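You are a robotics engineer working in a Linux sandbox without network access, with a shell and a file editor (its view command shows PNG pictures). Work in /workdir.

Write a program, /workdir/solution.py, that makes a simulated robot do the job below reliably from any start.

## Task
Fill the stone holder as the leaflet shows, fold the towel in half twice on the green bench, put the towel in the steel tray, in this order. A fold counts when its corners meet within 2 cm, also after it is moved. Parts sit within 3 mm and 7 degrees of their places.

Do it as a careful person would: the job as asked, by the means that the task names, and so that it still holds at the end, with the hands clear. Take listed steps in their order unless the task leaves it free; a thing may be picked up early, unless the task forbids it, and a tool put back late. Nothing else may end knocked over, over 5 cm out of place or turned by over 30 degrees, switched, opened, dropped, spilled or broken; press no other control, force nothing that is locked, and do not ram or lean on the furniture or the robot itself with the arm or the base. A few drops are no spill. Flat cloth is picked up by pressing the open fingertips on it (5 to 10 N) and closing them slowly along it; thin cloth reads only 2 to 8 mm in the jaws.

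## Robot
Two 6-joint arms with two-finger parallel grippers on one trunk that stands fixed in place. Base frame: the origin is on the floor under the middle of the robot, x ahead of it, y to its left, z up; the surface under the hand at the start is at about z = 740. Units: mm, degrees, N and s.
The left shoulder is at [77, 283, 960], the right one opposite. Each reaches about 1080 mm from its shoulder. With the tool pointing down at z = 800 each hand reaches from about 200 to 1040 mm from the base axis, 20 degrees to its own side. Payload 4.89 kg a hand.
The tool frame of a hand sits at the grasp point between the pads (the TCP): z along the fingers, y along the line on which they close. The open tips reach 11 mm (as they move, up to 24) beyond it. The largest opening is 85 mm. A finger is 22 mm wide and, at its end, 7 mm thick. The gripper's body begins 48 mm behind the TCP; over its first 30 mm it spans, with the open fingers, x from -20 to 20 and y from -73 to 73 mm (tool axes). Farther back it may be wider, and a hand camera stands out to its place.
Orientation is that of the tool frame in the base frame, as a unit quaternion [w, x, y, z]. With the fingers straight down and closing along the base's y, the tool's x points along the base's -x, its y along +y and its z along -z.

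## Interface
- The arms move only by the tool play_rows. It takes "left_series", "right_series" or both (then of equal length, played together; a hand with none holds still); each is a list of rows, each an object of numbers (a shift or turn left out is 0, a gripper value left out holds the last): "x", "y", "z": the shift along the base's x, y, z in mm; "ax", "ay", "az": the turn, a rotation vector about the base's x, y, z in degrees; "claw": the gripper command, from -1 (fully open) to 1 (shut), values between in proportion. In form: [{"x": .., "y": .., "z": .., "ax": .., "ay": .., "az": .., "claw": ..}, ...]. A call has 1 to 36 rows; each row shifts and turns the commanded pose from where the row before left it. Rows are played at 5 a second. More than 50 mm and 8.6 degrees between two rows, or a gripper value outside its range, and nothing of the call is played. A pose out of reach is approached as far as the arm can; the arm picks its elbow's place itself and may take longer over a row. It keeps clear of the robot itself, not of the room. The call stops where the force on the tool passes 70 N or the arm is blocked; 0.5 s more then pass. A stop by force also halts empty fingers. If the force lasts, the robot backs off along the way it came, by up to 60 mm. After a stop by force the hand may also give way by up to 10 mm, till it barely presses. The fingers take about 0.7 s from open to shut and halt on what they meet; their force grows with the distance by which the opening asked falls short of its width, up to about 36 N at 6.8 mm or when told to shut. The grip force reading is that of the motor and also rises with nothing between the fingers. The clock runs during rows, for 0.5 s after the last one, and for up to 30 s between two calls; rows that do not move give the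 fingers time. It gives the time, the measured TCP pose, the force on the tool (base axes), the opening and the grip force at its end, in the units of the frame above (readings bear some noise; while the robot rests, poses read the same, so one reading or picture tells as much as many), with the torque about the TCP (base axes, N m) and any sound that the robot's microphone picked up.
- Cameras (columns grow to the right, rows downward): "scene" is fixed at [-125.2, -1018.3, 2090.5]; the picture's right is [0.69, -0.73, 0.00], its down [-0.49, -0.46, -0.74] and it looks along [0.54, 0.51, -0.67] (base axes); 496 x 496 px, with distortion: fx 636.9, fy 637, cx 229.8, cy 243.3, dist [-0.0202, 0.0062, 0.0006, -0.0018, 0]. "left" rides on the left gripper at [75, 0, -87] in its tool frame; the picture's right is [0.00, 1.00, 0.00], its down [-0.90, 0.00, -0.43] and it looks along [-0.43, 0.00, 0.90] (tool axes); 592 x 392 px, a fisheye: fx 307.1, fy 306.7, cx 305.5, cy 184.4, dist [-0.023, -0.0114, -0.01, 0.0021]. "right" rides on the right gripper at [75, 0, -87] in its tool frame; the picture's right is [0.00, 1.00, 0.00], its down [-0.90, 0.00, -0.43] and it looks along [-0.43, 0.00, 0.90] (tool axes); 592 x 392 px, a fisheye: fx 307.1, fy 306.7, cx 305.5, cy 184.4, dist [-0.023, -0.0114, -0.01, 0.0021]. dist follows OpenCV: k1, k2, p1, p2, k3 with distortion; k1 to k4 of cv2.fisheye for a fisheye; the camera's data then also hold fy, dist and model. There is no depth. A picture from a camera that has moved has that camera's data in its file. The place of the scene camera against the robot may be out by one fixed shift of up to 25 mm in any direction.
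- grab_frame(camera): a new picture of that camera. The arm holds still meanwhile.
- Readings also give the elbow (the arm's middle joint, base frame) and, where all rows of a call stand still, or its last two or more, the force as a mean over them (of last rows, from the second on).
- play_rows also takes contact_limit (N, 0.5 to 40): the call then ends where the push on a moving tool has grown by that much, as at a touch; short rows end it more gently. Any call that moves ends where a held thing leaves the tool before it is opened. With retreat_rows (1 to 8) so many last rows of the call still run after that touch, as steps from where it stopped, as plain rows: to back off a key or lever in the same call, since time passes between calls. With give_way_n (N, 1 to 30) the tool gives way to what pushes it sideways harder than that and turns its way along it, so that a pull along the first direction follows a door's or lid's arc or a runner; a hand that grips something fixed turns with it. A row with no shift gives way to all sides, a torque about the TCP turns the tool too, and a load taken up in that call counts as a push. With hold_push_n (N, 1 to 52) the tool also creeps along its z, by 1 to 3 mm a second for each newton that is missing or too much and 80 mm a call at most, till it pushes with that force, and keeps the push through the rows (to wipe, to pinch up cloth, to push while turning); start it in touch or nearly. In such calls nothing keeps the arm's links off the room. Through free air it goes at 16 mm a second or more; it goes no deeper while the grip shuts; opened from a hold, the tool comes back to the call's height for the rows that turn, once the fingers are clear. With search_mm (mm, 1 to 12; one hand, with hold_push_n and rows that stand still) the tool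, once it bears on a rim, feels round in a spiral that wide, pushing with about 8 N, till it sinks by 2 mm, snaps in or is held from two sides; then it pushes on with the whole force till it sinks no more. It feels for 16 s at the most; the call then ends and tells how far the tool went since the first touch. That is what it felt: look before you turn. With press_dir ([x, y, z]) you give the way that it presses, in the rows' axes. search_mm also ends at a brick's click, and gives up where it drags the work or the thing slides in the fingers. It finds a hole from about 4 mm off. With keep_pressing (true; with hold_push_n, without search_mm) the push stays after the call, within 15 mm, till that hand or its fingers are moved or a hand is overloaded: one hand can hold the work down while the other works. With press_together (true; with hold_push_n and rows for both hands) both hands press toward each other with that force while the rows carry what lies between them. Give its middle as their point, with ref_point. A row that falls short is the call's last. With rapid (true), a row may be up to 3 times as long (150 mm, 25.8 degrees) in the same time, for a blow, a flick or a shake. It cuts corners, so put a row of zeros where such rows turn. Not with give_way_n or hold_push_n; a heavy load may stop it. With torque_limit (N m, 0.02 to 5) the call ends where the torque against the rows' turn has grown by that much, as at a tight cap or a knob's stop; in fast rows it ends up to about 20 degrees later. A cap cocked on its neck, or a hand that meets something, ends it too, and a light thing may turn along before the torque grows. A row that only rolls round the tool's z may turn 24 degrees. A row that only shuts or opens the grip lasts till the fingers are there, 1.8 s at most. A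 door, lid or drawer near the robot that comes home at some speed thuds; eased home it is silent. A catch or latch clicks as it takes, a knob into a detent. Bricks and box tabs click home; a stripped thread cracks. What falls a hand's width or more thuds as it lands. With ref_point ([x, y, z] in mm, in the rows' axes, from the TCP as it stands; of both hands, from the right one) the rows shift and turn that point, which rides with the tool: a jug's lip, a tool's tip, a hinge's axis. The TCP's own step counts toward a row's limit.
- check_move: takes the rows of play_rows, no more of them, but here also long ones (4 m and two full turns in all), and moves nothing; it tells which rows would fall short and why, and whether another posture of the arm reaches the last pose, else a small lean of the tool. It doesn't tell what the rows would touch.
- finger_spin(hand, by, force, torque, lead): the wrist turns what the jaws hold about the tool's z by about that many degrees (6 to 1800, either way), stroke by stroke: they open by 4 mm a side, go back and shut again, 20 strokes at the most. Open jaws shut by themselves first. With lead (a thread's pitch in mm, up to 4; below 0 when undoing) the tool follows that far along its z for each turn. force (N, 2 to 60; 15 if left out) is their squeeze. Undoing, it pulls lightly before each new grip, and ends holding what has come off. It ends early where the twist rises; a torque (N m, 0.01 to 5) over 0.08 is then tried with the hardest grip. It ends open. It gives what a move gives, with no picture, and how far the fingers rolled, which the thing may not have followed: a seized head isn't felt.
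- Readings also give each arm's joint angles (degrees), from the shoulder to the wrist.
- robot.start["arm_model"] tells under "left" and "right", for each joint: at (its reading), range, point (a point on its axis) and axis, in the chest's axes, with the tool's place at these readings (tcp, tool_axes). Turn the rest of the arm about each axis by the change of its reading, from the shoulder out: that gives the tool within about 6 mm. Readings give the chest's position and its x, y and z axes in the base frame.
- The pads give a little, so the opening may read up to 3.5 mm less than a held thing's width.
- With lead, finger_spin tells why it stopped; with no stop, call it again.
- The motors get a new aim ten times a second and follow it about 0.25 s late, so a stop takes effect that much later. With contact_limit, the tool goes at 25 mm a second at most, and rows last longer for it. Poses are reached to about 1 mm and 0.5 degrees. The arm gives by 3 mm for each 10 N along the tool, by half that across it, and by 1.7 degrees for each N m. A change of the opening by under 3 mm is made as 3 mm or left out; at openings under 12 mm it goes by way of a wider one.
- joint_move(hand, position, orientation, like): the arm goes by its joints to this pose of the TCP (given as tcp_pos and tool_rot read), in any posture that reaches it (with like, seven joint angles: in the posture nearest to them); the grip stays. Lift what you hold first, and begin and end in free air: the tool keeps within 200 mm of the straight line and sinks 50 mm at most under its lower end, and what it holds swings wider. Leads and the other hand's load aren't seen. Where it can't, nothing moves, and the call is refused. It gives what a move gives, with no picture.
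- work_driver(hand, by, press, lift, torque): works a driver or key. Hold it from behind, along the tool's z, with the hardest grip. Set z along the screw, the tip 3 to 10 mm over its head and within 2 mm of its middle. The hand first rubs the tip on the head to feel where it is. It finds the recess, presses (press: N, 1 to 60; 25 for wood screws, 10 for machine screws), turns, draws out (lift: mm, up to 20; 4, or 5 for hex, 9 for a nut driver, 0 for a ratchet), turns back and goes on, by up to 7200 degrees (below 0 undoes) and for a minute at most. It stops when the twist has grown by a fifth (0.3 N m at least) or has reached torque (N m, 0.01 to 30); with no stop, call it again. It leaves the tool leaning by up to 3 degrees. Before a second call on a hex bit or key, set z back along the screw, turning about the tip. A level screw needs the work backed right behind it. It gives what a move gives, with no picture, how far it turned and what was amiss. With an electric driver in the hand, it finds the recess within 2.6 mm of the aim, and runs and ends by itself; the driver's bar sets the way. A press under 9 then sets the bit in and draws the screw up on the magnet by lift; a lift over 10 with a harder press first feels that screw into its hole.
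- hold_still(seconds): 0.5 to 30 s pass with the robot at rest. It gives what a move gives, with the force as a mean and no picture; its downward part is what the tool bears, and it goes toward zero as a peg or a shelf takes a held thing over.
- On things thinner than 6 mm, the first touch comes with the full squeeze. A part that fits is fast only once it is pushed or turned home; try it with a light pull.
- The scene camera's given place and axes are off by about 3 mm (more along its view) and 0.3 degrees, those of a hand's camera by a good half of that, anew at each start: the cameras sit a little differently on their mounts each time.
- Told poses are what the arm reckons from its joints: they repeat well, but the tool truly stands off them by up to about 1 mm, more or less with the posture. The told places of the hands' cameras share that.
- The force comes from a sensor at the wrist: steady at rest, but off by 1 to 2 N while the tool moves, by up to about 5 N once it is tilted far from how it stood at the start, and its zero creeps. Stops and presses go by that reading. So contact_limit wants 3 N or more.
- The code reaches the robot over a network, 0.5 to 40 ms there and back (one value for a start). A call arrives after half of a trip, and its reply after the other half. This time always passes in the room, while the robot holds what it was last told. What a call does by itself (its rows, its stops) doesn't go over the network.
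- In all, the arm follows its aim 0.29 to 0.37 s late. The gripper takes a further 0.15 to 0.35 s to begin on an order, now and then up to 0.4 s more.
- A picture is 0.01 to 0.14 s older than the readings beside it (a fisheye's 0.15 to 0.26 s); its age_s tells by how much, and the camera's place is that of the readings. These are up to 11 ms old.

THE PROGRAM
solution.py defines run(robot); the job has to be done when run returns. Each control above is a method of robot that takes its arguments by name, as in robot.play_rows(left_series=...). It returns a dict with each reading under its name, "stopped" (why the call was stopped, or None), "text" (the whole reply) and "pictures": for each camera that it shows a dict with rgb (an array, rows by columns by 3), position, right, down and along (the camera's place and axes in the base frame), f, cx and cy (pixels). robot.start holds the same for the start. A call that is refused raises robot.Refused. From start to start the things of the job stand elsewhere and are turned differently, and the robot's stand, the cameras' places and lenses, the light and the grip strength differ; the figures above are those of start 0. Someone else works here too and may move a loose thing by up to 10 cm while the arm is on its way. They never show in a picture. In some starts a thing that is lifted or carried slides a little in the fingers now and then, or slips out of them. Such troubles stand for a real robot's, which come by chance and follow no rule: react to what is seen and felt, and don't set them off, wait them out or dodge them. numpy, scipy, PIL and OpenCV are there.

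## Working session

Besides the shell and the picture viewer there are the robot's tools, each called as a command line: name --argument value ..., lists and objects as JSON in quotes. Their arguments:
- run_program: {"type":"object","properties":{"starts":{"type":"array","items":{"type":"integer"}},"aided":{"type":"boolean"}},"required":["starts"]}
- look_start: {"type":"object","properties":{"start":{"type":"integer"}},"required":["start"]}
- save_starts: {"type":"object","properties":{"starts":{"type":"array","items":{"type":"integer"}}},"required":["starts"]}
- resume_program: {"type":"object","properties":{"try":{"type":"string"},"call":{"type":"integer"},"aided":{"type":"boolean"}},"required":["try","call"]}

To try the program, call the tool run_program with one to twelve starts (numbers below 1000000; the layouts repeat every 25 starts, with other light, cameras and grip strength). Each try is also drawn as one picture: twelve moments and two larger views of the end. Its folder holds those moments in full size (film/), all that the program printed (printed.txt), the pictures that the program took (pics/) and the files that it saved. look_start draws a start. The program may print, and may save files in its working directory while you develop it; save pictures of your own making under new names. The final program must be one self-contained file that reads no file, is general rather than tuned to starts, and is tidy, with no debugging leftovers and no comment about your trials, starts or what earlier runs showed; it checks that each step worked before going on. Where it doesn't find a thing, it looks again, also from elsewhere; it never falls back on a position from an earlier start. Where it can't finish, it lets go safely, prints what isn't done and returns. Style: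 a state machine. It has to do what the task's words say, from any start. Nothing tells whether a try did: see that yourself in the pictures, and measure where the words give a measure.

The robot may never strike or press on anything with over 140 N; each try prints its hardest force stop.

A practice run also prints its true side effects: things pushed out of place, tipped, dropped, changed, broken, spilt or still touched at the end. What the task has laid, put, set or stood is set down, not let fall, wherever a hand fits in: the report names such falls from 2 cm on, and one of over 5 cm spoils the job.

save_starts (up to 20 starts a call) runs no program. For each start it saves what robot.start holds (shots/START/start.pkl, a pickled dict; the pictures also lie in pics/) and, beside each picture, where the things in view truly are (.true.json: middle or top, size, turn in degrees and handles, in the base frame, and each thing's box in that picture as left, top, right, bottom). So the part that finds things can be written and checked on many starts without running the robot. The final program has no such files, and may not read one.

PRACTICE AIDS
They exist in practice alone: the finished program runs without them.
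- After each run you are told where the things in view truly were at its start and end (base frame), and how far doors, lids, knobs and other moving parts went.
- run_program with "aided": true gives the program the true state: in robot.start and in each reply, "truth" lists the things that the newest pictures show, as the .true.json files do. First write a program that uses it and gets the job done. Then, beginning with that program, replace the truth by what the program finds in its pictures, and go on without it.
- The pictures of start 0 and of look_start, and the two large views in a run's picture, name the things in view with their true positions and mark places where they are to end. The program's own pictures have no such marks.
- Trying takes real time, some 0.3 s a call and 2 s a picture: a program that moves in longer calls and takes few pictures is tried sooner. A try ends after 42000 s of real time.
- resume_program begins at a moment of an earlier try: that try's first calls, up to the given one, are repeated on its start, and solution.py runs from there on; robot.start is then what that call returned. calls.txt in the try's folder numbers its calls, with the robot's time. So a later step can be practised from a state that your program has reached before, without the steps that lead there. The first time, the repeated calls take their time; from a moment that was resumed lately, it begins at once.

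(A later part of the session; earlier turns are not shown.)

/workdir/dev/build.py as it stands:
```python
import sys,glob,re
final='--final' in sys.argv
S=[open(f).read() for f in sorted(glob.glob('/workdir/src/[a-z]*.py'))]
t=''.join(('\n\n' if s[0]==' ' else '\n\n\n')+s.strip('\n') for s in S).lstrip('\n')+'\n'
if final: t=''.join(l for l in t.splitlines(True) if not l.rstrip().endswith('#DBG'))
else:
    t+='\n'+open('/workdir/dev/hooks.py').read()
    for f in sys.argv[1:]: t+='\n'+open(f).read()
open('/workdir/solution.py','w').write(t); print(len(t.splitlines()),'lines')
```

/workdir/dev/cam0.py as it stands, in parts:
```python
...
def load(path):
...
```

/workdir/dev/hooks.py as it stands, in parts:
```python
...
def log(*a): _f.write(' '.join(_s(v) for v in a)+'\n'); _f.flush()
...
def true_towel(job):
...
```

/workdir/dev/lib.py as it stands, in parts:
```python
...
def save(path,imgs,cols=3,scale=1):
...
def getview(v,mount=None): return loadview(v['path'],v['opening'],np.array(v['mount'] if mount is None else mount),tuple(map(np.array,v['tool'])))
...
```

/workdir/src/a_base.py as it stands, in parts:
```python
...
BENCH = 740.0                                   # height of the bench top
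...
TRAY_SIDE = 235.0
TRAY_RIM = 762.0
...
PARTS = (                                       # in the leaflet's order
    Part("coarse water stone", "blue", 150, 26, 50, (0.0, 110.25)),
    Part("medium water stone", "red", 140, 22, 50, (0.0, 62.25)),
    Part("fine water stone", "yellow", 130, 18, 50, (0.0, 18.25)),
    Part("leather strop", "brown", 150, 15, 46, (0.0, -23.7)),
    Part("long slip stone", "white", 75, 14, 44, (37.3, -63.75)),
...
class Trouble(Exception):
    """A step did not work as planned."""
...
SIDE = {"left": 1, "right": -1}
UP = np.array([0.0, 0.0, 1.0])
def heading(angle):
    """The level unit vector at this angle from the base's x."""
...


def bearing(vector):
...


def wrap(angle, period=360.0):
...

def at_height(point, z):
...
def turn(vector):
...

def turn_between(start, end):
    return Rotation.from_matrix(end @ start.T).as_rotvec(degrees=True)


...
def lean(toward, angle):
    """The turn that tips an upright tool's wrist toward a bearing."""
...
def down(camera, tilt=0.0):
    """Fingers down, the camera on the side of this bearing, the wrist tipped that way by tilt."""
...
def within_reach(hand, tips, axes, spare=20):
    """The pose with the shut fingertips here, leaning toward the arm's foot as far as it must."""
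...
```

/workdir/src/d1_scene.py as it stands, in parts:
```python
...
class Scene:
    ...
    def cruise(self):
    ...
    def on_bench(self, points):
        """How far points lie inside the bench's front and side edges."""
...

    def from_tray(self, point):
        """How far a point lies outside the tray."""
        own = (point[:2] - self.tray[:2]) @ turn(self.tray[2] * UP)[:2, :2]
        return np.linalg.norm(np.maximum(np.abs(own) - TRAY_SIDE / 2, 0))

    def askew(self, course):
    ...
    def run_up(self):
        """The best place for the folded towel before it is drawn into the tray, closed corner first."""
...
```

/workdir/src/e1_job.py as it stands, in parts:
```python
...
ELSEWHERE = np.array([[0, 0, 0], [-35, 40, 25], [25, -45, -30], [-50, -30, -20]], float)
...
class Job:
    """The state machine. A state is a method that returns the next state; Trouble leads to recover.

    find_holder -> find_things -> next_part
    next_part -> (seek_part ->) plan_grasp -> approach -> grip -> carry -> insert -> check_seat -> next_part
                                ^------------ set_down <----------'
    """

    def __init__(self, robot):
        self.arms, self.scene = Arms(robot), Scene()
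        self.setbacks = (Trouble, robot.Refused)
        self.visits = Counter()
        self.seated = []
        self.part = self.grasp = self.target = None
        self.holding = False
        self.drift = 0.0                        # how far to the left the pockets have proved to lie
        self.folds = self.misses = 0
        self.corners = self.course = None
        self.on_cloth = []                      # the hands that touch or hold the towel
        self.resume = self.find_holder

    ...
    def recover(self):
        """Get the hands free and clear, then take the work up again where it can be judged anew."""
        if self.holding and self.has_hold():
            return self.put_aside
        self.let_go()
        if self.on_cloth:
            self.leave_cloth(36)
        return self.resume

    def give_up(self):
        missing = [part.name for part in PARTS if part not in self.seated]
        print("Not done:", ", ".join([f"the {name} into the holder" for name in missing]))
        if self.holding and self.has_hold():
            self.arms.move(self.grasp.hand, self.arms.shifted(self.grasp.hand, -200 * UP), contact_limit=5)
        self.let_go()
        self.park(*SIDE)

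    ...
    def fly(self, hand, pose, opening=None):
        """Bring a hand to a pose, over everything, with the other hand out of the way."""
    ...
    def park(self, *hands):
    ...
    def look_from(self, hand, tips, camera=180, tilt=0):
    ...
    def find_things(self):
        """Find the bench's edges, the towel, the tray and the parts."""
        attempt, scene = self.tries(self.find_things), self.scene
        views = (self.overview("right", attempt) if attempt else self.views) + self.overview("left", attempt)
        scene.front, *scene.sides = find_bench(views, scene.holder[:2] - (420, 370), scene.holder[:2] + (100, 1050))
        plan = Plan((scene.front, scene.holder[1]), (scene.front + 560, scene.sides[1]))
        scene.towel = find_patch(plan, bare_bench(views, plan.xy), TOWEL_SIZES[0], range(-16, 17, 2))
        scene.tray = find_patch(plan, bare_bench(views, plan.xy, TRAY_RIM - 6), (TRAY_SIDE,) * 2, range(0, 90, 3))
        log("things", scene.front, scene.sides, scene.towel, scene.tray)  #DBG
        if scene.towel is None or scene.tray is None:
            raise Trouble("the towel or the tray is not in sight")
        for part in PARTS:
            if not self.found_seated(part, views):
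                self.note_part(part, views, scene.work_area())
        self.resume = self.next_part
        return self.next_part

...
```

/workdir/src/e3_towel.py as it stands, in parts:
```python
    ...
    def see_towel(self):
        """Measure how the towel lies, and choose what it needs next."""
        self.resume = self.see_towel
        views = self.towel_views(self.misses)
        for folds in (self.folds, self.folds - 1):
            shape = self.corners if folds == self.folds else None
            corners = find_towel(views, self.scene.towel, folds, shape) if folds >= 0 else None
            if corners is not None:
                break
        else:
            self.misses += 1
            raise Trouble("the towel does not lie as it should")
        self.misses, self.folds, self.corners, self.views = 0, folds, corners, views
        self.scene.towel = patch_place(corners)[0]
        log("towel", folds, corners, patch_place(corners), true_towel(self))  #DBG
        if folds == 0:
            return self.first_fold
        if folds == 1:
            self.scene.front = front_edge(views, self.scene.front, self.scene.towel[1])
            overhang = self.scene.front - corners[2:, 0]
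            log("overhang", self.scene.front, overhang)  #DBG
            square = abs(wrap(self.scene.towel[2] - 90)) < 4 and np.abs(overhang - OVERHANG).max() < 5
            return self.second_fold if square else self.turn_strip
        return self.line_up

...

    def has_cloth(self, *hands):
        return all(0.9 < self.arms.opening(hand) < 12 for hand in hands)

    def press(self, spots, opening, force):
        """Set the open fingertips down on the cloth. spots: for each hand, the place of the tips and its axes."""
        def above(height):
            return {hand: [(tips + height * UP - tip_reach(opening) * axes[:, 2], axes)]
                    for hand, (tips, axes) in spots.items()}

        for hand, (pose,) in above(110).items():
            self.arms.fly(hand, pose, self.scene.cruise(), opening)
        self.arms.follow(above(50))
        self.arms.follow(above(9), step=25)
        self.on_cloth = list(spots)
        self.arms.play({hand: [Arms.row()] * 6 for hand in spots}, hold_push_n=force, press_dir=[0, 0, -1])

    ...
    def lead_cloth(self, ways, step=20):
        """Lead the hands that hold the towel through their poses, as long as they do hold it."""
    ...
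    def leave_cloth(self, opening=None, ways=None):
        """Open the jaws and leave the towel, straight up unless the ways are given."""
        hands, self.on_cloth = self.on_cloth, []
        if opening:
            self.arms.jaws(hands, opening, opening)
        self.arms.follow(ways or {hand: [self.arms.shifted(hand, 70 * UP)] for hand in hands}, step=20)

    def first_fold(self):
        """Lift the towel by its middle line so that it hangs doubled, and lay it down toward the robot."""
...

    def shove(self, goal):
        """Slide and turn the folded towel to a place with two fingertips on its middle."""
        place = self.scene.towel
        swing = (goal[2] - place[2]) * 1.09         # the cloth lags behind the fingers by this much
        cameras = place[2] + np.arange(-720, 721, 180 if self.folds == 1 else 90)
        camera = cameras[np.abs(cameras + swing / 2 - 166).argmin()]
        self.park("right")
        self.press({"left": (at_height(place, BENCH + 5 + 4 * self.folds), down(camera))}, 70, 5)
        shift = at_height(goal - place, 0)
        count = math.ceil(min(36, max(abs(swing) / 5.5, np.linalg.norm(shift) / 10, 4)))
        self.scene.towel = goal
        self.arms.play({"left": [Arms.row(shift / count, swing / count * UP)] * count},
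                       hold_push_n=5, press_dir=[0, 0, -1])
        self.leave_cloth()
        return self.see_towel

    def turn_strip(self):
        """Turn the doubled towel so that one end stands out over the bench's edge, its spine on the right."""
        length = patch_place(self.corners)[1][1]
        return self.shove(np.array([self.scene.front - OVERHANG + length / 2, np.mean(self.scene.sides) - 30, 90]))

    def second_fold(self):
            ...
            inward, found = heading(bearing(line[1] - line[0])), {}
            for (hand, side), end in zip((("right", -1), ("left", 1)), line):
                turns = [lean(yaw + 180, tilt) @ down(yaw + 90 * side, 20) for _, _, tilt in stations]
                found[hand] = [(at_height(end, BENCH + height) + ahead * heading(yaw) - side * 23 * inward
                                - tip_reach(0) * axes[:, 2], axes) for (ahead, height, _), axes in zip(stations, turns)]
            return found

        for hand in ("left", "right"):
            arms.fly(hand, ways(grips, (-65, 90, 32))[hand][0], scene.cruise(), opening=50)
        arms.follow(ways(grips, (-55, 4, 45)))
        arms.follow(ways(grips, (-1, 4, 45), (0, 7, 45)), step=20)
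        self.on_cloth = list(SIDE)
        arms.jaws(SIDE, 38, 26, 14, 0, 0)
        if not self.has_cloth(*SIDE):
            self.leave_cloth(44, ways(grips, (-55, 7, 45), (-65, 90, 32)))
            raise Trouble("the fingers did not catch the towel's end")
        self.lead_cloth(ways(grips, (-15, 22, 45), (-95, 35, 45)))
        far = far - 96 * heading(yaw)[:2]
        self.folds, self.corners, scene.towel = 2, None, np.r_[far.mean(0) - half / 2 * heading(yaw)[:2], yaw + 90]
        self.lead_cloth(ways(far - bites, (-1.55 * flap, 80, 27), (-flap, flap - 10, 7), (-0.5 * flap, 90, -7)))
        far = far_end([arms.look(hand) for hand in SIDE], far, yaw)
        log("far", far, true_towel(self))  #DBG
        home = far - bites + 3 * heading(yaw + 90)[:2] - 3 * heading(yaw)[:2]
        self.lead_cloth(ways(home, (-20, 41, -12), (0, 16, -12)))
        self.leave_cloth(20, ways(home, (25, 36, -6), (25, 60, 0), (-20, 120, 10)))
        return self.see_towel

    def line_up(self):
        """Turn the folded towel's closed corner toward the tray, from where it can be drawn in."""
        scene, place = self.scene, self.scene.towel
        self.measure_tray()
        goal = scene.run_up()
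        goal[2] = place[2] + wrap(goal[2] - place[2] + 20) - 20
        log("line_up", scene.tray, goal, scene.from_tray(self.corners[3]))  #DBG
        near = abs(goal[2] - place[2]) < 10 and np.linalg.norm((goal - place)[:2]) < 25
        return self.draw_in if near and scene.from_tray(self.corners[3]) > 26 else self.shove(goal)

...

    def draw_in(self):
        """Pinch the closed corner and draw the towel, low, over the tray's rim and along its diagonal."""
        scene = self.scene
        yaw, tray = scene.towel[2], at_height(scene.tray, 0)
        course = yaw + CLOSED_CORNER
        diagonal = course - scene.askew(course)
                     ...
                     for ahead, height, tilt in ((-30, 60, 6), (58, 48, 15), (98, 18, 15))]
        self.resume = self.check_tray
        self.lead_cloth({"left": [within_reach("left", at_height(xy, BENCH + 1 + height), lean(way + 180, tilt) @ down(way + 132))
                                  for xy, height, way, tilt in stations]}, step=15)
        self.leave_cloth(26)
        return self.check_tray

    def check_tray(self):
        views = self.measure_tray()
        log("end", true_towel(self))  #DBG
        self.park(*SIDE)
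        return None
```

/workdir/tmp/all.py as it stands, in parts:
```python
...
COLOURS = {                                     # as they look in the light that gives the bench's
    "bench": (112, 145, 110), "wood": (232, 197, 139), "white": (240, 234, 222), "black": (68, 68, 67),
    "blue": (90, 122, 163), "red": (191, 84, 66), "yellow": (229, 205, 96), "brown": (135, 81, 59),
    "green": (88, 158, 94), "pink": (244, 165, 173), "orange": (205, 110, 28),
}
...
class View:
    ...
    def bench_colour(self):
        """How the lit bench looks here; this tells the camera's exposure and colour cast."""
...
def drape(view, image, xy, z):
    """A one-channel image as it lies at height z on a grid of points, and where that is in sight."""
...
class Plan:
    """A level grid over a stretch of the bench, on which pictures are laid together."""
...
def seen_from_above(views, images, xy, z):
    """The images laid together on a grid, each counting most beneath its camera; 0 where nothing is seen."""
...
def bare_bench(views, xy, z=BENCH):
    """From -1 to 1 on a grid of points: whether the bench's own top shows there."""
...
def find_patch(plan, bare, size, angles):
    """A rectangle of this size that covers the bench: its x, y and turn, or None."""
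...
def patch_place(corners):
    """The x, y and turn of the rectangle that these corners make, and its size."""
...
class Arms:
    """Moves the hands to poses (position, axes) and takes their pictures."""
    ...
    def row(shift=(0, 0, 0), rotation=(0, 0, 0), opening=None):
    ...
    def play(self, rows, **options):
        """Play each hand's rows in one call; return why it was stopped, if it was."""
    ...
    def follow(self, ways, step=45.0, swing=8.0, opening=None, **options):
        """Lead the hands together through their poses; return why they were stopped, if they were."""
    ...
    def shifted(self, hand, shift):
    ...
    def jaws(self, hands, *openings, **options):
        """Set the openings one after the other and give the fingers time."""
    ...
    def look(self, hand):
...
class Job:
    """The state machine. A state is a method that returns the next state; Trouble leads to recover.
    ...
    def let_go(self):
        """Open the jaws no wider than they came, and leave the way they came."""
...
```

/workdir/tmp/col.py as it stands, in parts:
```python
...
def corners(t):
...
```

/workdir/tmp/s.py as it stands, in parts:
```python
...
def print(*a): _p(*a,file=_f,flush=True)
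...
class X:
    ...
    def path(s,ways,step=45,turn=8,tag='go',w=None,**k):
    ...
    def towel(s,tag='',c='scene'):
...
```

View /workdir/tmp/s.png

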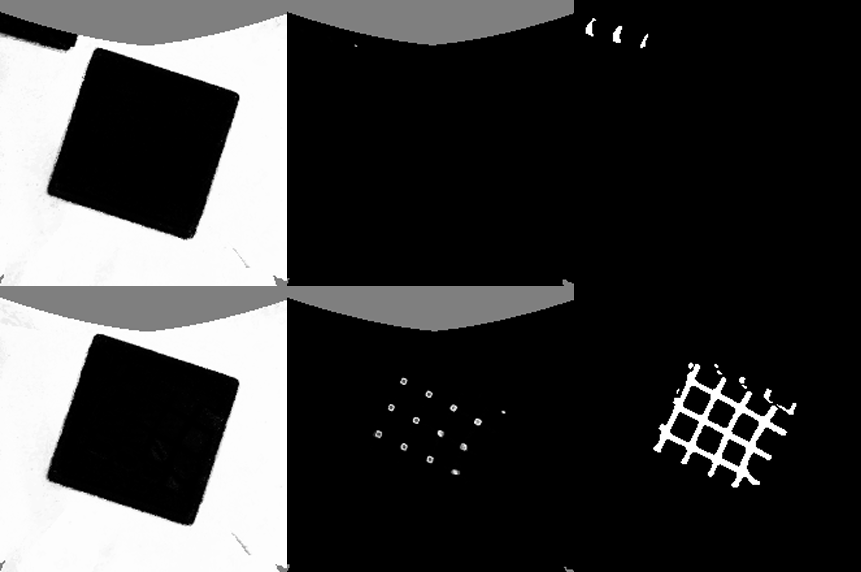

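```bash
cd /workdir && export OMP_NUM_THREADS=1 && python3 - <<'E'
def sub(f,*pairs):
    s=open(f).read()
    for a,b in zip(pairs[::2],pairs[1::2]):
        assert s.count(a)==1,(f,a,s.count(a)); s=s.replace(a,b)
    open(f,'w').write(s)
open('dev/sub.py','w').write('''def sub(f,*pairs):
    s=open(f).read()
    for a,b in zip(pairs[::2],pairs[1::2]):
        assert s.count(a)==1,(f,a,s.count(a)); s=s.replace(a,b)
    open(f,'w').write(s)
def cut(f,a,b,new):
    s=open(f).read(); i=s.index(a); j=s.index(b,i) if b else len(s); open(f,'w').write(s[:i]+new+s[j:])
''')
exec(open('dev/sub.py').read())
sub('src/a_base.py','''def turn_between(''','''def in_axes_of(place, points):
    """Points on the bench in the own axes of a thing at a place (x, y, turn)."""
    return (points[..., :2] - place[:2]) @ turn(place[2] * UP)[:2, :2]


def turn_between(''')
sub('src/d1_scene.py','''    def from_tray(self, point):
        """How far a point lies outside the tray."""
        own = (point[:2] - self.tray[:2]) @ turn(self.tray[2] * UP)[:2, :2]
        return np.linalg.norm(np.maximum(np.abs(own) - TRAY_SIDE / 2, 0))
''','''    def from_tray(self, points):
        """How far points lie outside the tray."""
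        return np.linalg.norm(np.maximum(np.abs(in_axes_of(self.tray, points)) - TRAY_SIDE / 2, 0), axis=-1)
''')
s=open('src/d2_towel.py').read()
s+='''

def has_shifted(views, corners):
    """Whether the bare bench shows where the towel with these corners should lie."""
    place, size = patch_place(corners)
    plan = Plan(corners.min(0), corners.max(0))
    covered = (np.abs(in_axes_of(place, plan.xy)) < size / 2 - 10).all(2)
    log("exposed", np.sum(covered & (bare_bench(views, plan.xy, BENCH + 4) > 0.5)))  #DBG
    return np.sum(covered & (bare_bench(views, plan.xy, BENCH + 4) > 0.5)) > 80


def find_tray(views, plan):
    return find_patch(plan, bare_bench(views, plan.xy, TRAY_RIM - 6), (TRAY_SIDE, TRAY_SIDE), range(0, 90, 3))


def stripes(views, plan):
    """Where on the plan the towel's red stripes show."""
    def redness(view):
        red, green, _ = np.log(view.smooth * COLOURS["bench"] / view.bench_colour() + 10).transpose(2, 0, 1)
        return (red - green).astype(np.float32)

    return seen_from_above(views, [redness(view) for view in views], plan.xy, BENCH + 10) > 0.15
'''
open('src/d2_towel.py','w').write(s)
f='src/e3_towel.py'
sub(f,'''            self.arms.fly(hand, pose, self.scene.cruise(), opening)
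        self.arms.follow(above(50))''','''            self.arms.fly(hand, pose, self.scene.cruise(), opening)
        self.confirm_towel(spots)
        self.arms.follow(above(50))''',
'[Arms.row()] * 6 for hand in spots','[Arms.row()] * 9 for hand in spots',
'''    def has_cloth(self''','''    def confirm_towel(self, hands):
        if self.corners is not None and has_shifted([self.arms.look(hand) for hand in hands], self.corners):
            raise Trouble("the towel is not where it was")

    def has_cloth(self''',
'''scene.cruise(), opening=50)
''','''scene.cruise(), opening=50)
        self.confirm_towel(SIDE)
''',
'home = far - bites + 3 * heading(yaw + 90)[:2] - 3 * heading(yaw)[:2]','home = far - bites + 5 * heading(yaw + 90)[:2] - heading(yaw)[:2]')
cut(f,'    def shove(self','    def turn_strip','''    def slide(self, spot, camera, shift, swing=0.0):
        """Set two fingertips on the folded towel, and slide and turn it with them."""
        self.park("right")
        self.press({"left": (at_height(spot, BENCH + 4 + 2 * self.folds), down(camera))}, 70, 5)
        count = math.ceil(min(36, max(abs(swing) / 5.5, np.linalg.norm(shift[:2]) / 10, 4)))
        self.arms.play({"left": [Arms.row(at_height(shift, 0) / count, swing / count * UP)] * count},
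                       hold_push_n=5, press_dir=[0, 0, -1])
        self.leave_cloth()

    def shove(self, goal):
        """Bring the folded towel to a place on the bench."""
        place = self.scene.towel
        swing = 1.05 * (goal[2] - place[2]) + np.clip(goal[2] - place[2], -2, 2)    # the cloth lags behind the fingers
        cameras = place[2] + np.arange(-720, 721, 180 if self.folds == 1 else 90)
        self.slide(place, cameras[np.abs(cameras + swing / 2 - 166).argmin()], goal - place, swing)
        self.scene.towel = goal
        return self.see_towel

''')
cut(f,'    def line_up(self','    def draw_in','''    def see_tray(self):
        """Find the tray anew and return the pictures of it."""
        scene = self.scene
        for shift in ELSEWHERE:
            views = [self.look_from("left", at_height(scene.tray, 985) + shift + (-70, y, 0)) for y in (-70, 70)]
            tray = find_tray(views, Plan(scene.tray[:2] - 300, scene.tray[:2] + 300))
            if tray is not None:
                scene.tray = tray
                return views
        raise Trouble("the tray is not in sight")

    def line_up(self):
        """Turn the folded towel's closed corner toward the tray, from where it can be drawn in."""
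        scene, place = self.scene, self.scene.towel
        self.see_tray()
        goal = scene.run_up()
        goal[2] = place[2] + wrap(goal[2] - place[2] + 20) - 20
        log("line_up", scene.tray, goal, scene.from_tray(self.corners[3]))  #DBG
        near = abs(goal[2] - place[2]) < 10 and np.linalg.norm((goal - place)[:2]) < 25
        return self.draw_in if near and scene.from_tray(self.corners[3]) > 26 else self.shove(goal)

''')
sub(f,'''        self.resume = self.check_tray
        self.lead_cloth({"left": [within_reach("left", at_height(xy, BENCH + 1 + height), lean(way + 180, tilt) @ down(way + 132))
                                  for xy, height, way, tilt in stations]}, step=15)
''','''        way = [within_reach("left", at_height(xy, BENCH + 1 + height), lean(toward + 180, tilt) @ down(toward + 132))
               for xy, height, toward, tilt in stations]
        self.resume, self.corners = self.check_tray, None
        self.lead_cloth({"left": way}, step=15)
''')
cut(f,'    def check_tray',None,'''    def check_tray(self):
        """See the whole towel inside the tray's rim; if it is not, slide it further in or out for a new try."""
        scene, views = self.scene, self.see_tray()
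        plan = Plan(scene.tray[:2] - 420, scene.tray[:2] + (200, 420))
        outside = scene.from_tray(plan.xy)
        near = (scene.on_bench(plan.xy) > 15) & (outside < 230) & (plan.xy[..., 1] > scene.holder[1] + 290)
        cloth = stripes(views, plan) & near
        over_rim = (bare_bench(views, plan.xy, TRAY_RIM - 6) < -0.5) & near & (outside > 10) & (outside < 30)
        log("end", np.sum(cloth & (outside == 0)), np.sum(cloth), np.sum(over_rim), true_towel(self))  #DBG
        if np.sum(cloth & (outside == 0)) > 60 and np.sum(over_rim) < 40:
            return self.finish
        if np.sum(cloth) < 60:
            return self.see_towel
        middle = np.median(plan.xy[cloth], axis=0)
        across = bearing(scene.tray[:2] - middle)
        camera = 166 + wrap(across - 166, 180)
        if scene.from_tray(middle) == 0:
            spot = scene.tray[:2] + turn(scene.tray[2] * UP)[:2, :2] @ np.clip(in_axes_of(scene.tray, middle), -60, 60)
            self.slide(spot, camera, scene.tray[:2] - middle)
            return self.check_tray
        scene.towel[:2] = scene.run_up()[:2]
        self.slide(middle - max(65 - scene.from_tray(middle), 0) * heading(across)[:2], camera, scene.towel[:2] - middle)
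        return self.see_towel

    def finish(self):
        self.park(*SIDE)
        print("Done: the holder is full, and the folded towel lies in the tray.")
''')
f='src/e1_job.py'
sub(f,'''        scene.tray = find_patch(plan, bare_bench(views, plan.xy, TRAY_RIM - 6), (TRAY_SIDE,) * 2, range(0, 90, 3))
''','''        scene.tray = find_tray(views, plan)
''','''        self.corners = self.course = None
''','''        self.corners = None                     # of the towel, while it lies as it was last seen
        self.views = []                         # the pictures on which the work in hand rests
''','''        missing = [part.name for part in PARTS if part not in self.seated]
        print("Not done:", ", ".join([f"the {name} into the holder" for name in missing]))
''','''        """Tell what is not done, put down what is held and get the hands clear."""
        missing = [f"the {part.name} into the holder" for part in PARTS if part not in self.seated]
        missing += ["the towel's first fold", "the towel's second fold"][self.folds_seen:] + ["the towel into the tray"]
        print("Not done:", ", ".join(missing))
''','''        self.let_go()
        self.park(*SIDE)
''','''        self.let_go()
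        self.leave_cloth(36)
        self.park(*SIDE)
''','''        if self.on_cloth:
            self.leave_cloth(36)
''','''        self.leave_cloth(36)
''','''        self.folds = self.misses = 0
''','''        self.folds = self.folds_seen = 0        # the folds that were made, and those that pictures bore out
        self.misses = 0                         # how often in a row the towel was not recognised
''','''                                ^------------ set_down <----------'
''','''                                ^------------ set_down <----------'
    next_part -> check_holder -> see_towel
    see_towel -> first_fold | turn_strip | second_fold | line_up -> see_towel
    line_up -> draw_in -> check_tray -> finish
''')
sub('src/e3_towel.py','''        hands, self.on_cloth = self.on_cloth, []
        if opening:
            self.arms.jaws(hands, opening, opening)
        self.arms.follow(ways or {hand: [self.arms.shifted(hand, 70 * UP)] for hand in hands}, step=20)
''','''        hands, self.on_cloth = self.on_cloth, []
        if hands and opening:
            self.arms.jaws(hands, opening, opening)
        if hands:
            self.arms.follow(ways or {hand: [self.arms.shifted(hand, 70 * UP)] for hand in hands}, step=20)
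''','''        self.misses, self.folds, self.corners, self.views = 0, folds, corners, views
''','''        self.folds = self.folds_seen = folds
        self.misses, self.corners, self.views = 0, corners, views
''')
E
cat > dev/sum.py <<'E'
"""python3 dev/sum.py RUN... : one or two lines per run"""
import sys,re,glob,numpy as np
def nums(l): return [float(x) for x in re.findall(r'-?\d+\.?\d*',l)]
def mism(l,yaw=None):
    if 'TRUE' not in l: return ''
    C=np.array(nums(l.split('TRUE')[1])[:12]).reshape(4,3); return C
for a in sys.argv[1:]:
  for r in sorted(glob.glob(f'/workdir/runs/{a}*')):
    try: L=open(r+'/log.txt').read().splitlines()
    except Exception: print(r,'no log'); continue
    from collections import Counter
    st=Counter(l.split()[1] for l in L if l.startswith('STATE'))
    sb=[]; cur=''
    for l in L:
        if l.startswith('STATE'): cur=' '.join(l.split()[1:])
        if l.startswith('SETBACK'): sb.append(cur+':'+l[8:][-34:])
    out=f"{r.split('/')[-1]} ins{st['insert']} sd{st['set_down']} seek{st['seek_part']} peck{sum(1 for l in L if l.startswith('lead') and nums(l)[1]!=0)} srch{sum(l.startswith('searched') for l in L)} ts{st['turn_strip']} lu{st['line_up']} exp{max([nums(l)[0] for l in L if l.startswith('exposed')]+[0]):.0f}"
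    for l in L:
        if 'TRUE' in l and (l.startswith('towel 1') or l.startswith('towel 2') or l.startswith('end')):
            C=mism(l); 
            if l.startswith('towel 1'): out+=f" |f1 {np.linalg.norm(C[0]-C[3]):.0f},{np.linalg.norm(C[1]-C[2]):.0f}"
            else:
                O=np.array(nums(l.split('outline')[1])[:8]).reshape(4,2); k=np.linalg.norm(O-C.mean(0)[:2],axis=1).argmin()
                u=O[k]-O[k-1]; v=O[k]-O[(k+1)%4]
                if np.linalg.norm(u)>np.linalg.norm(v): u,v=v,u
                A=np.array([u/np.linalg.norm(u),v/np.linalg.norm(v)]); d=((C[0]+C[3]-C[1]-C[2])/2)[:2]@A.T
                out+=f" |{l[:3]} {max(np.linalg.norm(a-b) for a in C for b in C):.0f}({d[0]:.0f},{d[1]:.0f})"
    e=[l for l in L if l.startswith('end')]
    out+=' '+(str([int(x) for x in nums(e[-1].split('[')[0])]) if e else '')+(' DONE' if st['finish'] else ' NOT-DONE')
    print(out); 
    if sb: print('     ',' ; '.join(sb)[:420])
E
python3 dev/build.py && python3 dev/sum.py 036; sed -n 1,60p dev/mock.py
```

```text
1862 lines
036_start9 ins0 sd0 seek0 peck0 srch0 ts0 lu2 exp0 |tow 9(-6,5) |tow 9(-5,4) |end 15(-6,-9) [] NOT-DONE
"""kinematic dry run of solution.py (catches python errors): python3 dev/mock.py"""
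import sys,pickle,runpy,numpy as np,time,os
from scipy.spatial.transform import Rotation as Rot
sys.path.insert(0,'/workdir'); from dev.truth import layout
time.sleep=lambda s:None
class Robot:
    class Refused(Exception): pass
    def __init__(s,k=int(sys.argv[1]) if len(sys.argv)>1 else 6):
        s.start=pickle.load(open(f'/workdir/shots/{k}/start.pkl','rb')); s.T=[dict(v,name=n) for n,v in layout(k).items()]; s.start['truth']=s.T; s.r=dict(s.start,stopped=None,text='')
    def play_rows(s,**k):
        r=dict(s.r)
        for h in('left','right'):
            rows=k.get(h+'_series')
            if rows is None: continue
            assert 1<=len(rows)<=36
            p=np.array(r[h+'_tcp_pos']); q=r[h+'_tool_rot']; R=Rot.from_quat([*q[1:],q[0]])
            for w in rows:
                d=np.array([w.get(a,0) for a in 'xyz']); v=np.array([w.get(a,0) for a in('ax','ay','az')])
                assert np.linalg.norm(d)<=50 and np.linalg.norm(v)<=8.6 and abs(w.get('claw',0))<=1,w
                p=p+d; R=Rot.from_rotvec(v,degrees=True)*R
            q=R.as_quat(); r[h+'_tcp_pos']=list(p); r[h+'_tool_rot']=[q[3],*q[:3]]; n=len(rows)
        r['time']=r['time']+n*.2+.5; r['left_moment']=r['right_moment']=[0,0,0]; s.r=r; return r
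    def grab_frame(s,camera): return dict(pictures={camera:s.start['pictures'][camera]},truth=s.T)
    def hold_still(s,seconds): return s.r
    def check_move(s,**k): return dict(text='every row is in reach')
os.chdir('/workdir/tmp'); R=Robot(); runpy.run_path('/workdir/solution.py')['run'](R); sys.stdout.write(f"mock ok t={R.r['time']:.0f}\n")
```

```bash
cd /workdir && export OMP_NUM_THREADS=1 && cat > tmp/t21.py <<'E'
exec(open('/workdir/dev/lib.py').read())
import pickle
log=print; true_towel=lambda j:0
run='036_start9'
V=pickle.load(open(f'/workdir/runs/{run}/views.pkl','rb')); P=[p[:-4] for p in sorted(glob.glob(f'/workdir/runs/{run}/pics/*.png'),key=lambda p:int(os.path.basename(p).split('_')[0]))][-len(V):]
for v,p in zip(V,P): v['path']=p
class R:
    class Refused(Exception): pass
    start=pickle.load(open('/workdir/shots/9/start.pkl','rb'))
for vs in (V[-4:-2],V[-2:]):
    j=Job(R); sc=j.scene; sc.tray=np.array([925.,390,70]); sc.holder=np.array([895.,-262,0]); sc.front=580; sc.sides=[-520,680]; sc.towel=np.array([678.,212,-105]); j.folds=2
    it=itertools.cycle([getview(v) for v in vs]); j.look_from=lambda *a,**k: next(it); j.slide=lambda *a: print('slide',a)
    print(j.check_tray().__name__, sc.tray)
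print(has_shifted([getview(v) for v in V[-8:-4]],np.array([[625,321],[577,145],[731,103],[779,277.]])),has_shifted([getview(v) for v in V[-8:-4]],np.array([[625,321],[577,145],[731,103],[779,277.]])+15))
E
python3 tmp/t21.py; python3 dev/mock.py 6 | tail -2
```

```text
patch (235.0, 235.0) 0.936394989490509 [np.float64(923.0), np.float64(396.0), 72.0]
end 0 199 0 0
slide (array([747., 204.]), 227.48955292199918, array([-68.28,   1.14]))
see_towel [923. 396.  72.]
patch (235.0, 235.0) 0.9395725131034851 [np.float64(921.0), np.float64(396.0), 72.0]
end 2434 2434 0 0
finish [921. 396.  72.]
exposed 0
exposed 247
False True
Not done: the coarse water stone into the holder, the medium water stone into the holder, the fine water stone into the holder, the leather strop into the holder, the long slip stone into the holder, the short slip stone into the holder, the rubbing stone into the holder, the polishing bar into the holder, the honing oil flask into the holder, the towel's first fold, the towel's second fold, the towel into the tray
mock ok t=139
```

```bash
cd /workdir && export OMP_NUM_THREADS=1 && python3 - <<'E'
exec(open('dev/sub.py').read())
sub('src/e3_towel.py','''        if np.sum(cloth & (outside == 0)) > 60 and np.sum(over_rim) < 40:
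            return self.finish
        if np.sum(cloth) < 60:
            return self.see_towel
''','''        if np.sum(over_rim) < 40 or np.sum(cloth) < 60:
            return self.finish if np.sum(cloth & (outside == 0)) > 60 else self.see_towel
''')
E
python3 dev/build.py
```

```text
1860 lines
```

run_program --starts '[257,270,255,266,269,272]' --aided true

```text
start 257: the program ran to its end; ended at 740 s after 484 calls; force stops 0; side effects: none; picture: runs/037_start257/film.png
truly, at the start (base frame, mm): coarse water stone middle [749.0, -143.0, 765.0], turned 132.0 degrees; medium water stone middle [677.0, -258.0, 765.0], turned 85.0 degrees; fine water stone middle [687.0, -397.0, 765.0], turned -70.0 degrees; leather strop middle [712.0, -327.0, 763.0], turned -93.0 degrees; long slip stone middle [722.0, -475.0, 762.0], turned 77.0 degrees; short slip stone middle [884.0, -447.0, 762.0], turned -60.0 degrees; rubbing stone middle [619.0, 397.0, 767.0], turned -64.0 degrees; polishing bar middle [621.0, 481.0, 770.0], turned 83.0 degrees; honing oil flask middle [617.0, 270.0, 790.0], turned -173.0 degrees; towel middle [833.0, 109.0, 742.0], its own corners [[652.0, 260.0, 741.0], [661.0, -52.0, 741.0], [1015.0, -41.0, 741.0], [1006.0, 270.0, 742.0]], 96% lying open; green bench top [935.0, 80.0, 740.0], turned -90.0 degrees; cloth tray top [813.0, 446.0, 744.0], turned -117.0 degrees
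truly, at the end (base frame, mm): coarse water stone middle [896.0, -152.0, 773.0], turned 90.0 degrees; medium water stone middle [896.0, -200.0, 773.0], turned 89.0 degrees; fine water stone middle [896.0, -244.0, 773.0], turned -91.0 degrees; leather strop middle [896.0, -286.0, 771.0], turned -90.0 degrees; long slip stone middle [933.0, -326.0, 770.0], turned 89.0 degrees; short slip stone middle [844.0, -325.0, 770.0], turned -90.0 degrees; rubbing stone middle [836.0, -369.0, 775.0], turned -90.0 degrees; polishing bar middle [892.0, -369.0, 778.0], turned 90.0 degrees; honing oil flask middle [950.0, -370.0, 798.0], turned -171.0 degrees; towel middle [804.0, 430.0, 749.0], its own corners [[827.0, 341.0, 750.0], [852.0, 313.0, 746.0], [852.0, 311.0, 747.0], [827.0, 325.0, 748.0]], 28% lying open; green bench top [935.0, 80.0, 740.0], turned -90.0 degrees; cloth tray top [813.0, 446.0, 744.0], turned -117.0 degrees; steel tray middle [813.0, 446.0, 751.0], turned -117.0 degrees; wax tin middle [780.0, -800.0, 752.0], turned -90.0 degrees
Done: the holder is full, and the folded towel lies in the tray.

start 270: the program ran to its end; ended at 806 s after 536 calls; force stops 0; side effects: none; picture: runs/037_start270/film.png
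truly, at the start (base frame, mm): coarse water stone middle [691.0, -235.0, 765.0], turned -87.0 degrees; medium water stone middle [673.0, -317.0, 765.0], turned -88.0 degrees; fine water stone middle [789.0, -334.0, 765.0], turned 179.0 degrees; leather strop middle [720.0, -467.0, 763.0], turned -152.0 degrees; long slip stone middle [742.0, -169.0, 762.0], turned 105.0 degrees; short slip stone middle [624.0, -447.0, 762.0], turned 56.0 degrees; rubbing stone middle [732.0, 283.0, 767.0], turned 19.0 degrees; polishing bar middle [664.0, 235.0, 770.0], turned -94.0 degrees; honing oil flask middle [653.0, 499.0, 790.0], turned -92.0 degrees; towel middle [796.0, 53.0, 742.0], its own corners [[615.0, 205.0, 741.0], [623.0, -107.0, 741.0], [978.0, -97.0, 741.0], [970.0, 213.0, 742.0]], 96% lying open; green bench top [935.0, 30.0, 740.0], turned -90.0 degrees; cloth tray top [896.0, 381.0, 744.0], turned -89.0 degrees; steel tray middle [896.0, 381.0, 751.0], turned -89.0 degrees
truly, at the end (base frame, mm): coarse water stone middle [895.0, -201.0, 773.0], turned -90.0 degrees; medium water stone middle [896.0, -249.0, 773.0], turned -90.0 degrees; fine water stone middle [896.0, -294.0, 773.0], turned 90.0 degrees; leather strop middle [896.0, -335.0, 771.0], turned -90.0 degrees; long slip stone middle [933.0, -376.0, 770.0], turned 90.0 degrees; rubbing stone middle [838.0, -421.0, 775.0], turned 90.0 degrees; polishing bar middle [893.0, -419.0, 778.0], turned -90.0 degrees; honing oil flask middle [951.0, -419.0, 798.0], turned -98.0 degrees; towel middle [884.0, 387.0, 748.0], its own corners [[802.0, 329.0, 751.0], [795.0, 306.0, 745.0], [792.0, 307.0, 747.0], [791.0, 322.0, 748.0]], 27% lying open; green bench top [935.0, 30.0, 740.0], turned -90.0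 degrees; cloth tray top [896.0, 381.0, 744.0], turned -89.0 degrees
Done: the holder is full, and the folded towel lies in the tray.

start 255: the program ran to its end; ended at 879 s after 564 calls; force stops 0; side effects: none; picture: runs/037_start255/film.png
truly, at the start (base frame, mm): coarse water stone middle [751.0, -142.0, 765.0], turned -93.0 degrees; medium water stone middle [756.0, -87.0, 765.0], turned 90.0 degrees; fine water stone middle [673.0, -278.0, 765.0], turned -169.0 degrees; leather strop middle [827.0, -266.0, 763.0], turned 5.0 degrees; long slip stone middle [656.0, -399.0, 762.0], turned -157.0 degrees; short slip stone middle [739.0, -393.0, 762.0], turned -66.0 degrees; rubbing stone middle [681.0, 459.0, 767.0], turned -150.0 degrees; polishing bar middle [739.0, 307.0, 770.0], turned -139.0 degrees; honing oil flask middle [734.0, 518.0, 790.0], turned 74.0 degrees; towel middle [855.0, 130.0, 742.0], its own corners [[678.0, 286.0, 741.0], [678.0, -26.0, 741.0], [1033.0, -25.0, 741.0], [1033.0, 286.0, 742.0]], 96% lying open; green bench top [985.0, 130.0, 740.0], turned -90.0 degrees; cloth tray top [916.0, 451.0, 744.0], turned -82.0 degrees
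truly, at the end (base frame, mm): coarse water stone middle [945.0, -103.0, 773.0], turned -90.0 degrees; medium water stone middle [946.0, -151.0, 773.0], turned 90.0 degrees; fine water stone middle [946.0, -195.0, 773.0], turned -90.0 degrees; leather strop middle [945.0, -236.0, 771.0], turned 90.0 degrees; long slip stone middle [983.0, -276.0, 770.0], turned -90.0 degrees; short slip stone middle [895.0, -276.0, 770.0], turned -90.0 degrees; rubbing stone middle [886.0, -320.0, 775.0], turned -90.0 degrees; polishing bar middle [942.0, -321.0, 778.0], turned -90.0 degrees; honing oil flask middle [1001.0, -320.0, 798.0], turned 79.0 degrees; towel middle [917.0, 450.0, 748.0], its own corners [[854.0, 363.0, 750.0], [846.0, 356.0, 745.0], [844.0, 356.0, 747.0], [847.0, 361.0, 748.0]], 26% lying open; green bench top [985.0, 130.0, 740.0], turned -90.0 degrees; cloth tray top [916.0, 451.0, 744.0], turned -82.0 degrees; wax tin middle [830.0, -750.0, 752.0], turned -90.0 degrees
Done: the holder is full, and the folded towel lies in the tray.

start 266: the program ran to its end; ended at 765 s after 507 calls; force stops 0; side effects: none; picture: runs/037_start266/film.png
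truly, at the start (base frame, mm): coarse water stone middle [759.0, -146.0, 765.0], turned 92.0 degrees; medium water stone middle [727.0, -222.0, 765.0], turned -67.0 degrees; fine water stone middle [718.0, -300.0, 765.0], turned -88.0 degrees; leather strop middle [735.0, -437.0, 763.0], turned -118.0 degrees; long slip stone middle [727.0, -529.0, 762.0], turned 83.0 degrees; short slip stone middle [861.0, -508.0, 762.0], turned -167.0 degrees; rubbing stone middle [697.0, 264.0, 767.0], turned 115.0 degrees; polishing bar middle [683.0, 368.0, 770.0], turned -63.0 degrees; honing oil flask middle [712.0, 443.0, 790.0], turned -139.0 degrees; towel middle [830.0, 59.0, 742.0], its own corners [[652.0, 214.0, 741.0], [654.0, -97.0, 741.0], [1009.0, -95.0, 741.0], [1007.0, 216.0, 742.0]], 96% lying open; green bench top [985.0, 30.0, 740.0], turned -90.0 degrees; cloth tray top [907.0, 396.0, 744.0], turned -84.0 degrees
truly, at the end (base frame, mm): coarse water stone middle [946.0, -202.0, 773.0], turned 90.0 degrees; medium water stone middle [946.0, -249.0, 773.0], turned -90.0 degrees; fine water stone middle [946.0, -294.0, 773.0], turned -90.0 degrees; leather strop middle [946.0, -336.0, 771.0], turned -90.0 degrees; long slip stone middle [983.0, -376.0, 770.0], turned 90.0 degrees; short slip stone middle [896.0, -376.0, 770.0], turned -90.0 degrees; rubbing stone middle [888.0, -420.0, 775.0], turned 90.0 degrees; polishing bar middle [944.0, -420.0, 778.0], turned -89.0 degrees; honing oil flask middle [1000.0, -420.0, 798.0], turned -128.0 degrees; towel middle [710.0, 135.0, 744.0], its own corners [[623.0, 55.0, 745.0], [631.0, 62.0, 741.0], [629.0, 61.0, 742.0], [622.0, 53.0, 743.0]], 27% lying open; green bench top [985.0, 30.0, 740.0], turned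 -90.0 degrees; cloth tray top [907.0, 396.0, 744.0], turned -84.0 degrees
carry: the leather strop slipped or met something
see_towel: the towel does not lie as it should
see_towel: the towel does not lie as it should
see_towel: the towel does not lie as it should
Not done: the towel into the tray

start 269: the program ran to its end; ended at 822 s after 542 calls; force stops 0; side effects: none; picture: runs/037_start269/film.png
truly, at the start (base frame, mm): coarse water stone middle [693.0, -316.0, 765.0], turned -64.0 degrees; medium water stone middle [695.0, -214.0, 765.0], turned 75.0 degrees; fine water stone middle [671.0, -457.0, 765.0], turned 83.0 degrees; leather strop middle [753.0, -557.0, 763.0], turned 79.0 degrees; long slip stone middle [778.0, -441.0, 762.0], turned 166.0 degrees; short slip stone middle [663.0, -394.0, 762.0], turned -89.0 degrees; rubbing stone middle [733.0, 378.0, 767.0], turned -62.0 degrees; polishing bar middle [698.0, 191.0, 770.0], turned -166.0 degrees; honing oil flask middle [634.0, 433.0, 790.0], turned 171.0 degrees; towel middle [805.0, -20.0, 742.0], its own corners [[628.0, 136.0, 741.0], [628.0, -176.0, 741.0], [983.0, -175.0, 741.0], [983.0, 136.0, 742.0]], 96% lying open; green bench top [935.0, -20.0, 740.0], turned -90.0 degrees; cloth tray top [929.0, 306.0, 744.0], turned -63.0 degrees
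truly, at the end (base frame, mm): coarse water stone middle [896.0, -252.0, 773.0], turned -90.0 degrees; medium water stone middle [896.0, -301.0, 773.0], turned 90.0 degrees; fine water stone middle [896.0, -345.0, 773.0], turned 90.0 degrees; leather strop middle [896.0, -387.0, 771.0], turned 90.0 degrees; long slip stone middle [933.0, -425.0, 770.0], turned 90.0 degrees; short slip stone middle [845.0, -426.0, 770.0], turned -90.0 degrees; rubbing stone middle [837.0, -469.0, 775.0], turned -90.0 degrees; polishing bar middle [894.0, -470.0, 778.0], turned 90.0 degrees; honing oil flask middle [950.0, -470.0, 798.0], turned 174.0 degrees; towel middle [923.0, 304.0, 749.0], its own corners [[890.0, 201.0, 750.0], [877.0, 198.0, 745.0], [875.0, 197.0, 747.0], [879.0, 195.0, 748.0]], 25% lying open; green bench top [935.0, -20.0, 740.0], turned -90.0 degrees; cloth tray top [929.0, 306.0, 744.0], turned -63.0 degrees
grip: the fingers met something beside the coarse water stone
Done: the holder is full, and the folded towel lies in the tray.

start 272: the program ran to its end; ended at 953 s after 628 calls; force stops 0; side effects: none; picture: runs/037_start272/film.png
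truly, at the start (base frame, mm): coarse water stone middle [731.0, -271.0, 765.0], turned 77.0 degrees; medium water stone middle [692.0, -343.0, 765.0], turned -88.0 degrees; fine water stone middle [700.0, -387.0, 765.0], turned -90.0 degrees; leather strop middle [690.0, -559.0, 763.0], turned 102.0 degrees; long slip stone middle [694.0, -437.0, 762.0], turned -59.0 degrees; short slip stone middle [647.0, -486.0, 762.0], turned -90.0 degrees; rubbing stone middle [663.0, 213.0, 767.0], turned -56.0 degrees; polishing bar middle [634.0, 296.0, 770.0], turned 37.0 degrees; honing oil flask middle [590.0, 476.0, 790.0], turned -98.0 degrees; towel middle [805.0, -20.0, 742.0], its own corners [[628.0, 136.0, 741.0], [628.0, -176.0, 741.0], [983.0, -174.0, 741.0], [983.0, 136.0, 742.0]], 96% lying open; cloth tray top [843.0, 287.0, 744.0], turned -95.0 degrees; steel tray middle [843.0, 287.0, 751.0], turned -95.0 degrees
truly, at the end (base frame, mm): coarse water stone middle [896.0, -252.0, 773.0], turned 90.0 degrees; medium water stone middle [896.0, -300.0, 773.0], turned -90.0 degrees; fine water stone middle [895.0, -344.0, 773.0], turned -90.0 degrees; leather strop middle [896.0, -385.0, 771.0], turned 90.0 degrees; long slip stone middle [933.0, -425.0, 770.0], turned -90.0 degrees; short slip stone middle [846.0, -426.0, 770.0], turned -90.0 degrees; rubbing stone middle [838.0, -469.0, 775.0], turned -90.0 degrees; polishing bar middle [894.0, -469.0, 778.0], turned -90.0 degrees; honing oil flask middle [950.0, -469.0, 798.0], turned -105.0 degrees; towel middle [842.0, 289.0, 747.0], its own corners [[755.0, 222.0, 750.0], [749.0, 223.0, 745.0], [746.0, 225.0, 746.0], [745.0, 221.0, 748.0]], 26% lying open; green bench top [935.0, -20.0, 740.0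], turned -90.0 degrees; cloth tray top [843.0, 287.0, 744.0], turned -95.0 degrees
approach: the long slip stone is not where it was
Not done: the towel into the tray
```

```bash
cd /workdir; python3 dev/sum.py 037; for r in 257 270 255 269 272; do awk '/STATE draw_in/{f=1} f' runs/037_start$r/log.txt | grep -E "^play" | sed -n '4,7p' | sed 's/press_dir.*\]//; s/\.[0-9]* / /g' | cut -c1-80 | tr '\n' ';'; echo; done
```

```text
037_start255 ins9 sd3 seek1 peck0 srch0 ts3 lu2 exp0 |f1 5,4 |f1 6,3 |f1 5,2 |f1 5,2 |tow 9(-4,6) |tow 10(-5,6) |end 13(-6,-6) [1777, 1777, 0] DONE
037_start257 ins9 sd2 seek0 peck0 srch0 ts1 lu2 exp4 |f1 5,3 |f1 4,3 |tow 9(3,5) |tow 8(3,5) |end 39(-9,-32) [2762, 2762, 0] DONE
037_start266 ins9 sd2 seek1 peck0 srch0 ts1 lu1 exp0 |f1 3,4 |f1 4,4 |tow 13(7,8)  NOT-DONE
      carry brown:her strop slipped or met something ; see_towel None:he towel does not lie as it should ; see_towel None:he towel does not lie as it should ; see_towel None:he towel does not lie as it should
037_start269 ins9 sd2 seek1 peck2 srch0 ts1 lu2 exp0 |f1 4,3 |f1 5,3 |tow 11(-3,8) |tow 11(-3,8) |end 16(-8,2) [2422, 2422, 0] DONE
      grip blue:hing beside the coarse water stone
037_start270 ins9 sd3 seek0 peck1 srch0 ts2 lu2 exp0 |f1 4,2 |f1 4,3 |f1 4,2 |tow 8(2,3) |tow 7(2,2) |end 25(-1,-19) [2458, 2458, 5] DONE
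037_start272 ins9 sd1 seek1 peck2 srch0 ts2 lu2 exp0 |f1 5,4 |f1 6,3 |f1 5,3 |tow 12(-0,8) |tow 11(-0,8) |end 10(-3,2) |end 10(-3,2) |end 9(-2,2) |end 10(-2,2) |end 9(-2,2) |end 10(-3,2) |end 10(-3,2) |end 9(-2,2) [2524, 2524, 177] NOT-DONE
      approach white:ong slip stone is not where it was
play left:[[891 243 767.7] 35 [-0 0 6.6]] 9 hold_push_n:7    717.6;play left:[[892 243 769] 1 [0 -0 6.8]] 6 hold_push_n:7    721;play left:[[787 535 778.3] 1 [-1 0 0.5]] 26    726.9;play left:[[787 535 778.2] 26 [-1 0 0.2]] 4    728.7;
play left:[[749 216 767.1] 36 [-0 -0 7.6]] 9 hold_push_n:7    783.9;play left:[[748 216 768.4] 2 [-1 -2 8.1]] 6 hold_push_n:7    787.1;play left:[[961 447 779.8] 1 [-0 -0 0.3]] 27    793.1;play left:[[961 447 779.8] 26 [-0 -0 0]] 4    794.9;
play left:[[800 262 768.1] 36 [-0 -0 6.2]] 9 hold_push_n:7    852.2;play left:[[800 262 767.2] 2 [1 -2 8]] 6 hold_push_n:7    859.5;play left:[[971 523 778.5] 2 [0 -1 -0.8]] 27    865.6;play left:[[971 523 778.5] 26 [0 -1 -1]] 4    867.6;
play left:[[878 86 768] 36 [-0 0 7.3]] 9 hold_push_n:7    796.1;play left:[[877 85 767.3] 3 [0 -0 7.2]] 6 hold_push_n:7    803.2;play left:[[960 390 780.2] 1 [0 0 0.7]] 27    809.2;play left:[[960 390 779.8] 25 [-0 0 0.8]] 4    811.3;
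play left:[[741 112 767.1] 36 [-0 0 7.8]] 9 hold_push_n:7    795.6;play left:[[741 111 768.9] 5 [0 -0 7.1]] 6 hold_push_n:7    803.1;play left:[[913 343 779.7] 2 [0 0 2.6]] 26    809;play left:[[912 343 779.2] 26 [0 1 -0.2]] 4    811.1;
```

```bash
cd /workdir && export OMP_NUM_THREADS=1 && for r in 257 270 255 269 272; do awk '/STATE draw_in/{f=1} f' runs/037_start$r/log.txt | grep -E "^play" | sed -n '5,6p' | sed 's/press_dir.*\]//' | cut -c1-70 | tr '\n' ';'; echo; done; cat > tmp/t22.py <<'E'
exec(open('/workdir/dev/lib.py').read())
ims=[]
for r in sys.argv[1:]:
    V=views(r); 
    d=[v for v in V if v['tag'].startswith('draw_in')]; e=[v for v in V if v['tag'].startswith('check_tray')]
    if not e: continue
    t=V[-1]['T']['cloth tray']['top']; plan=Plan(np.array(t[:2])-180,np.array(t[:2])+180); plan.xy=cv2.resize(plan.xy,None,fx=2,fy=2)
    v=getview(e[0]); ims.append(np.dstack([drape(v,v.rgb[...,c].copy(),plan.xy,750)[0] for c in range(3)]))
save('tmp/s.png',ims,3,1)
E
python3 tmp/t22.py 037_start257 037_start270 037_start255 037_start269 037_start272
```

```text
play left:[[892.1 243.8 769] 1.6 [0.8 -0.6 6.8]] 6 hold_push_n:7    72;play left:[[787.3 535.3 778.3] 1.6 [-1.1 0.1 0.5]] 26    726.9;
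play left:[[748.4 216.5 768.4] 2 [-1.7 -2.1 8.1]] 6 hold_push_n:7    7;play left:[[961.7 447 779.8] 1.6 [-0.4 -0.6 0.3]] 27    793.1;
play left:[[800.8 262.8 767.2] 2.4 [1.3 -2.3 8]] 6 hold_push_n:7    85;play left:[[971.2 523.4 778.5] 2.4 [0.6 -1.5 -0.8]] 27    865.6;
play left:[[877.8 85.9 767.3] 3.8 [0.9 -0.8 7.2]] 6 hold_push_n:7    8;play left:[[960.5 390.6 780.2] 1.9 [0.3 0 0.7]] 27    809.2;
play left:[[741.5 111.1 768.9] 5.9 [0.4 -0.8 7.1]] 6 hold_push_n:7    ;play left:[[913 343.3 779.7] 2.5 [0.2 0.3 2.6]] 26    809;
```

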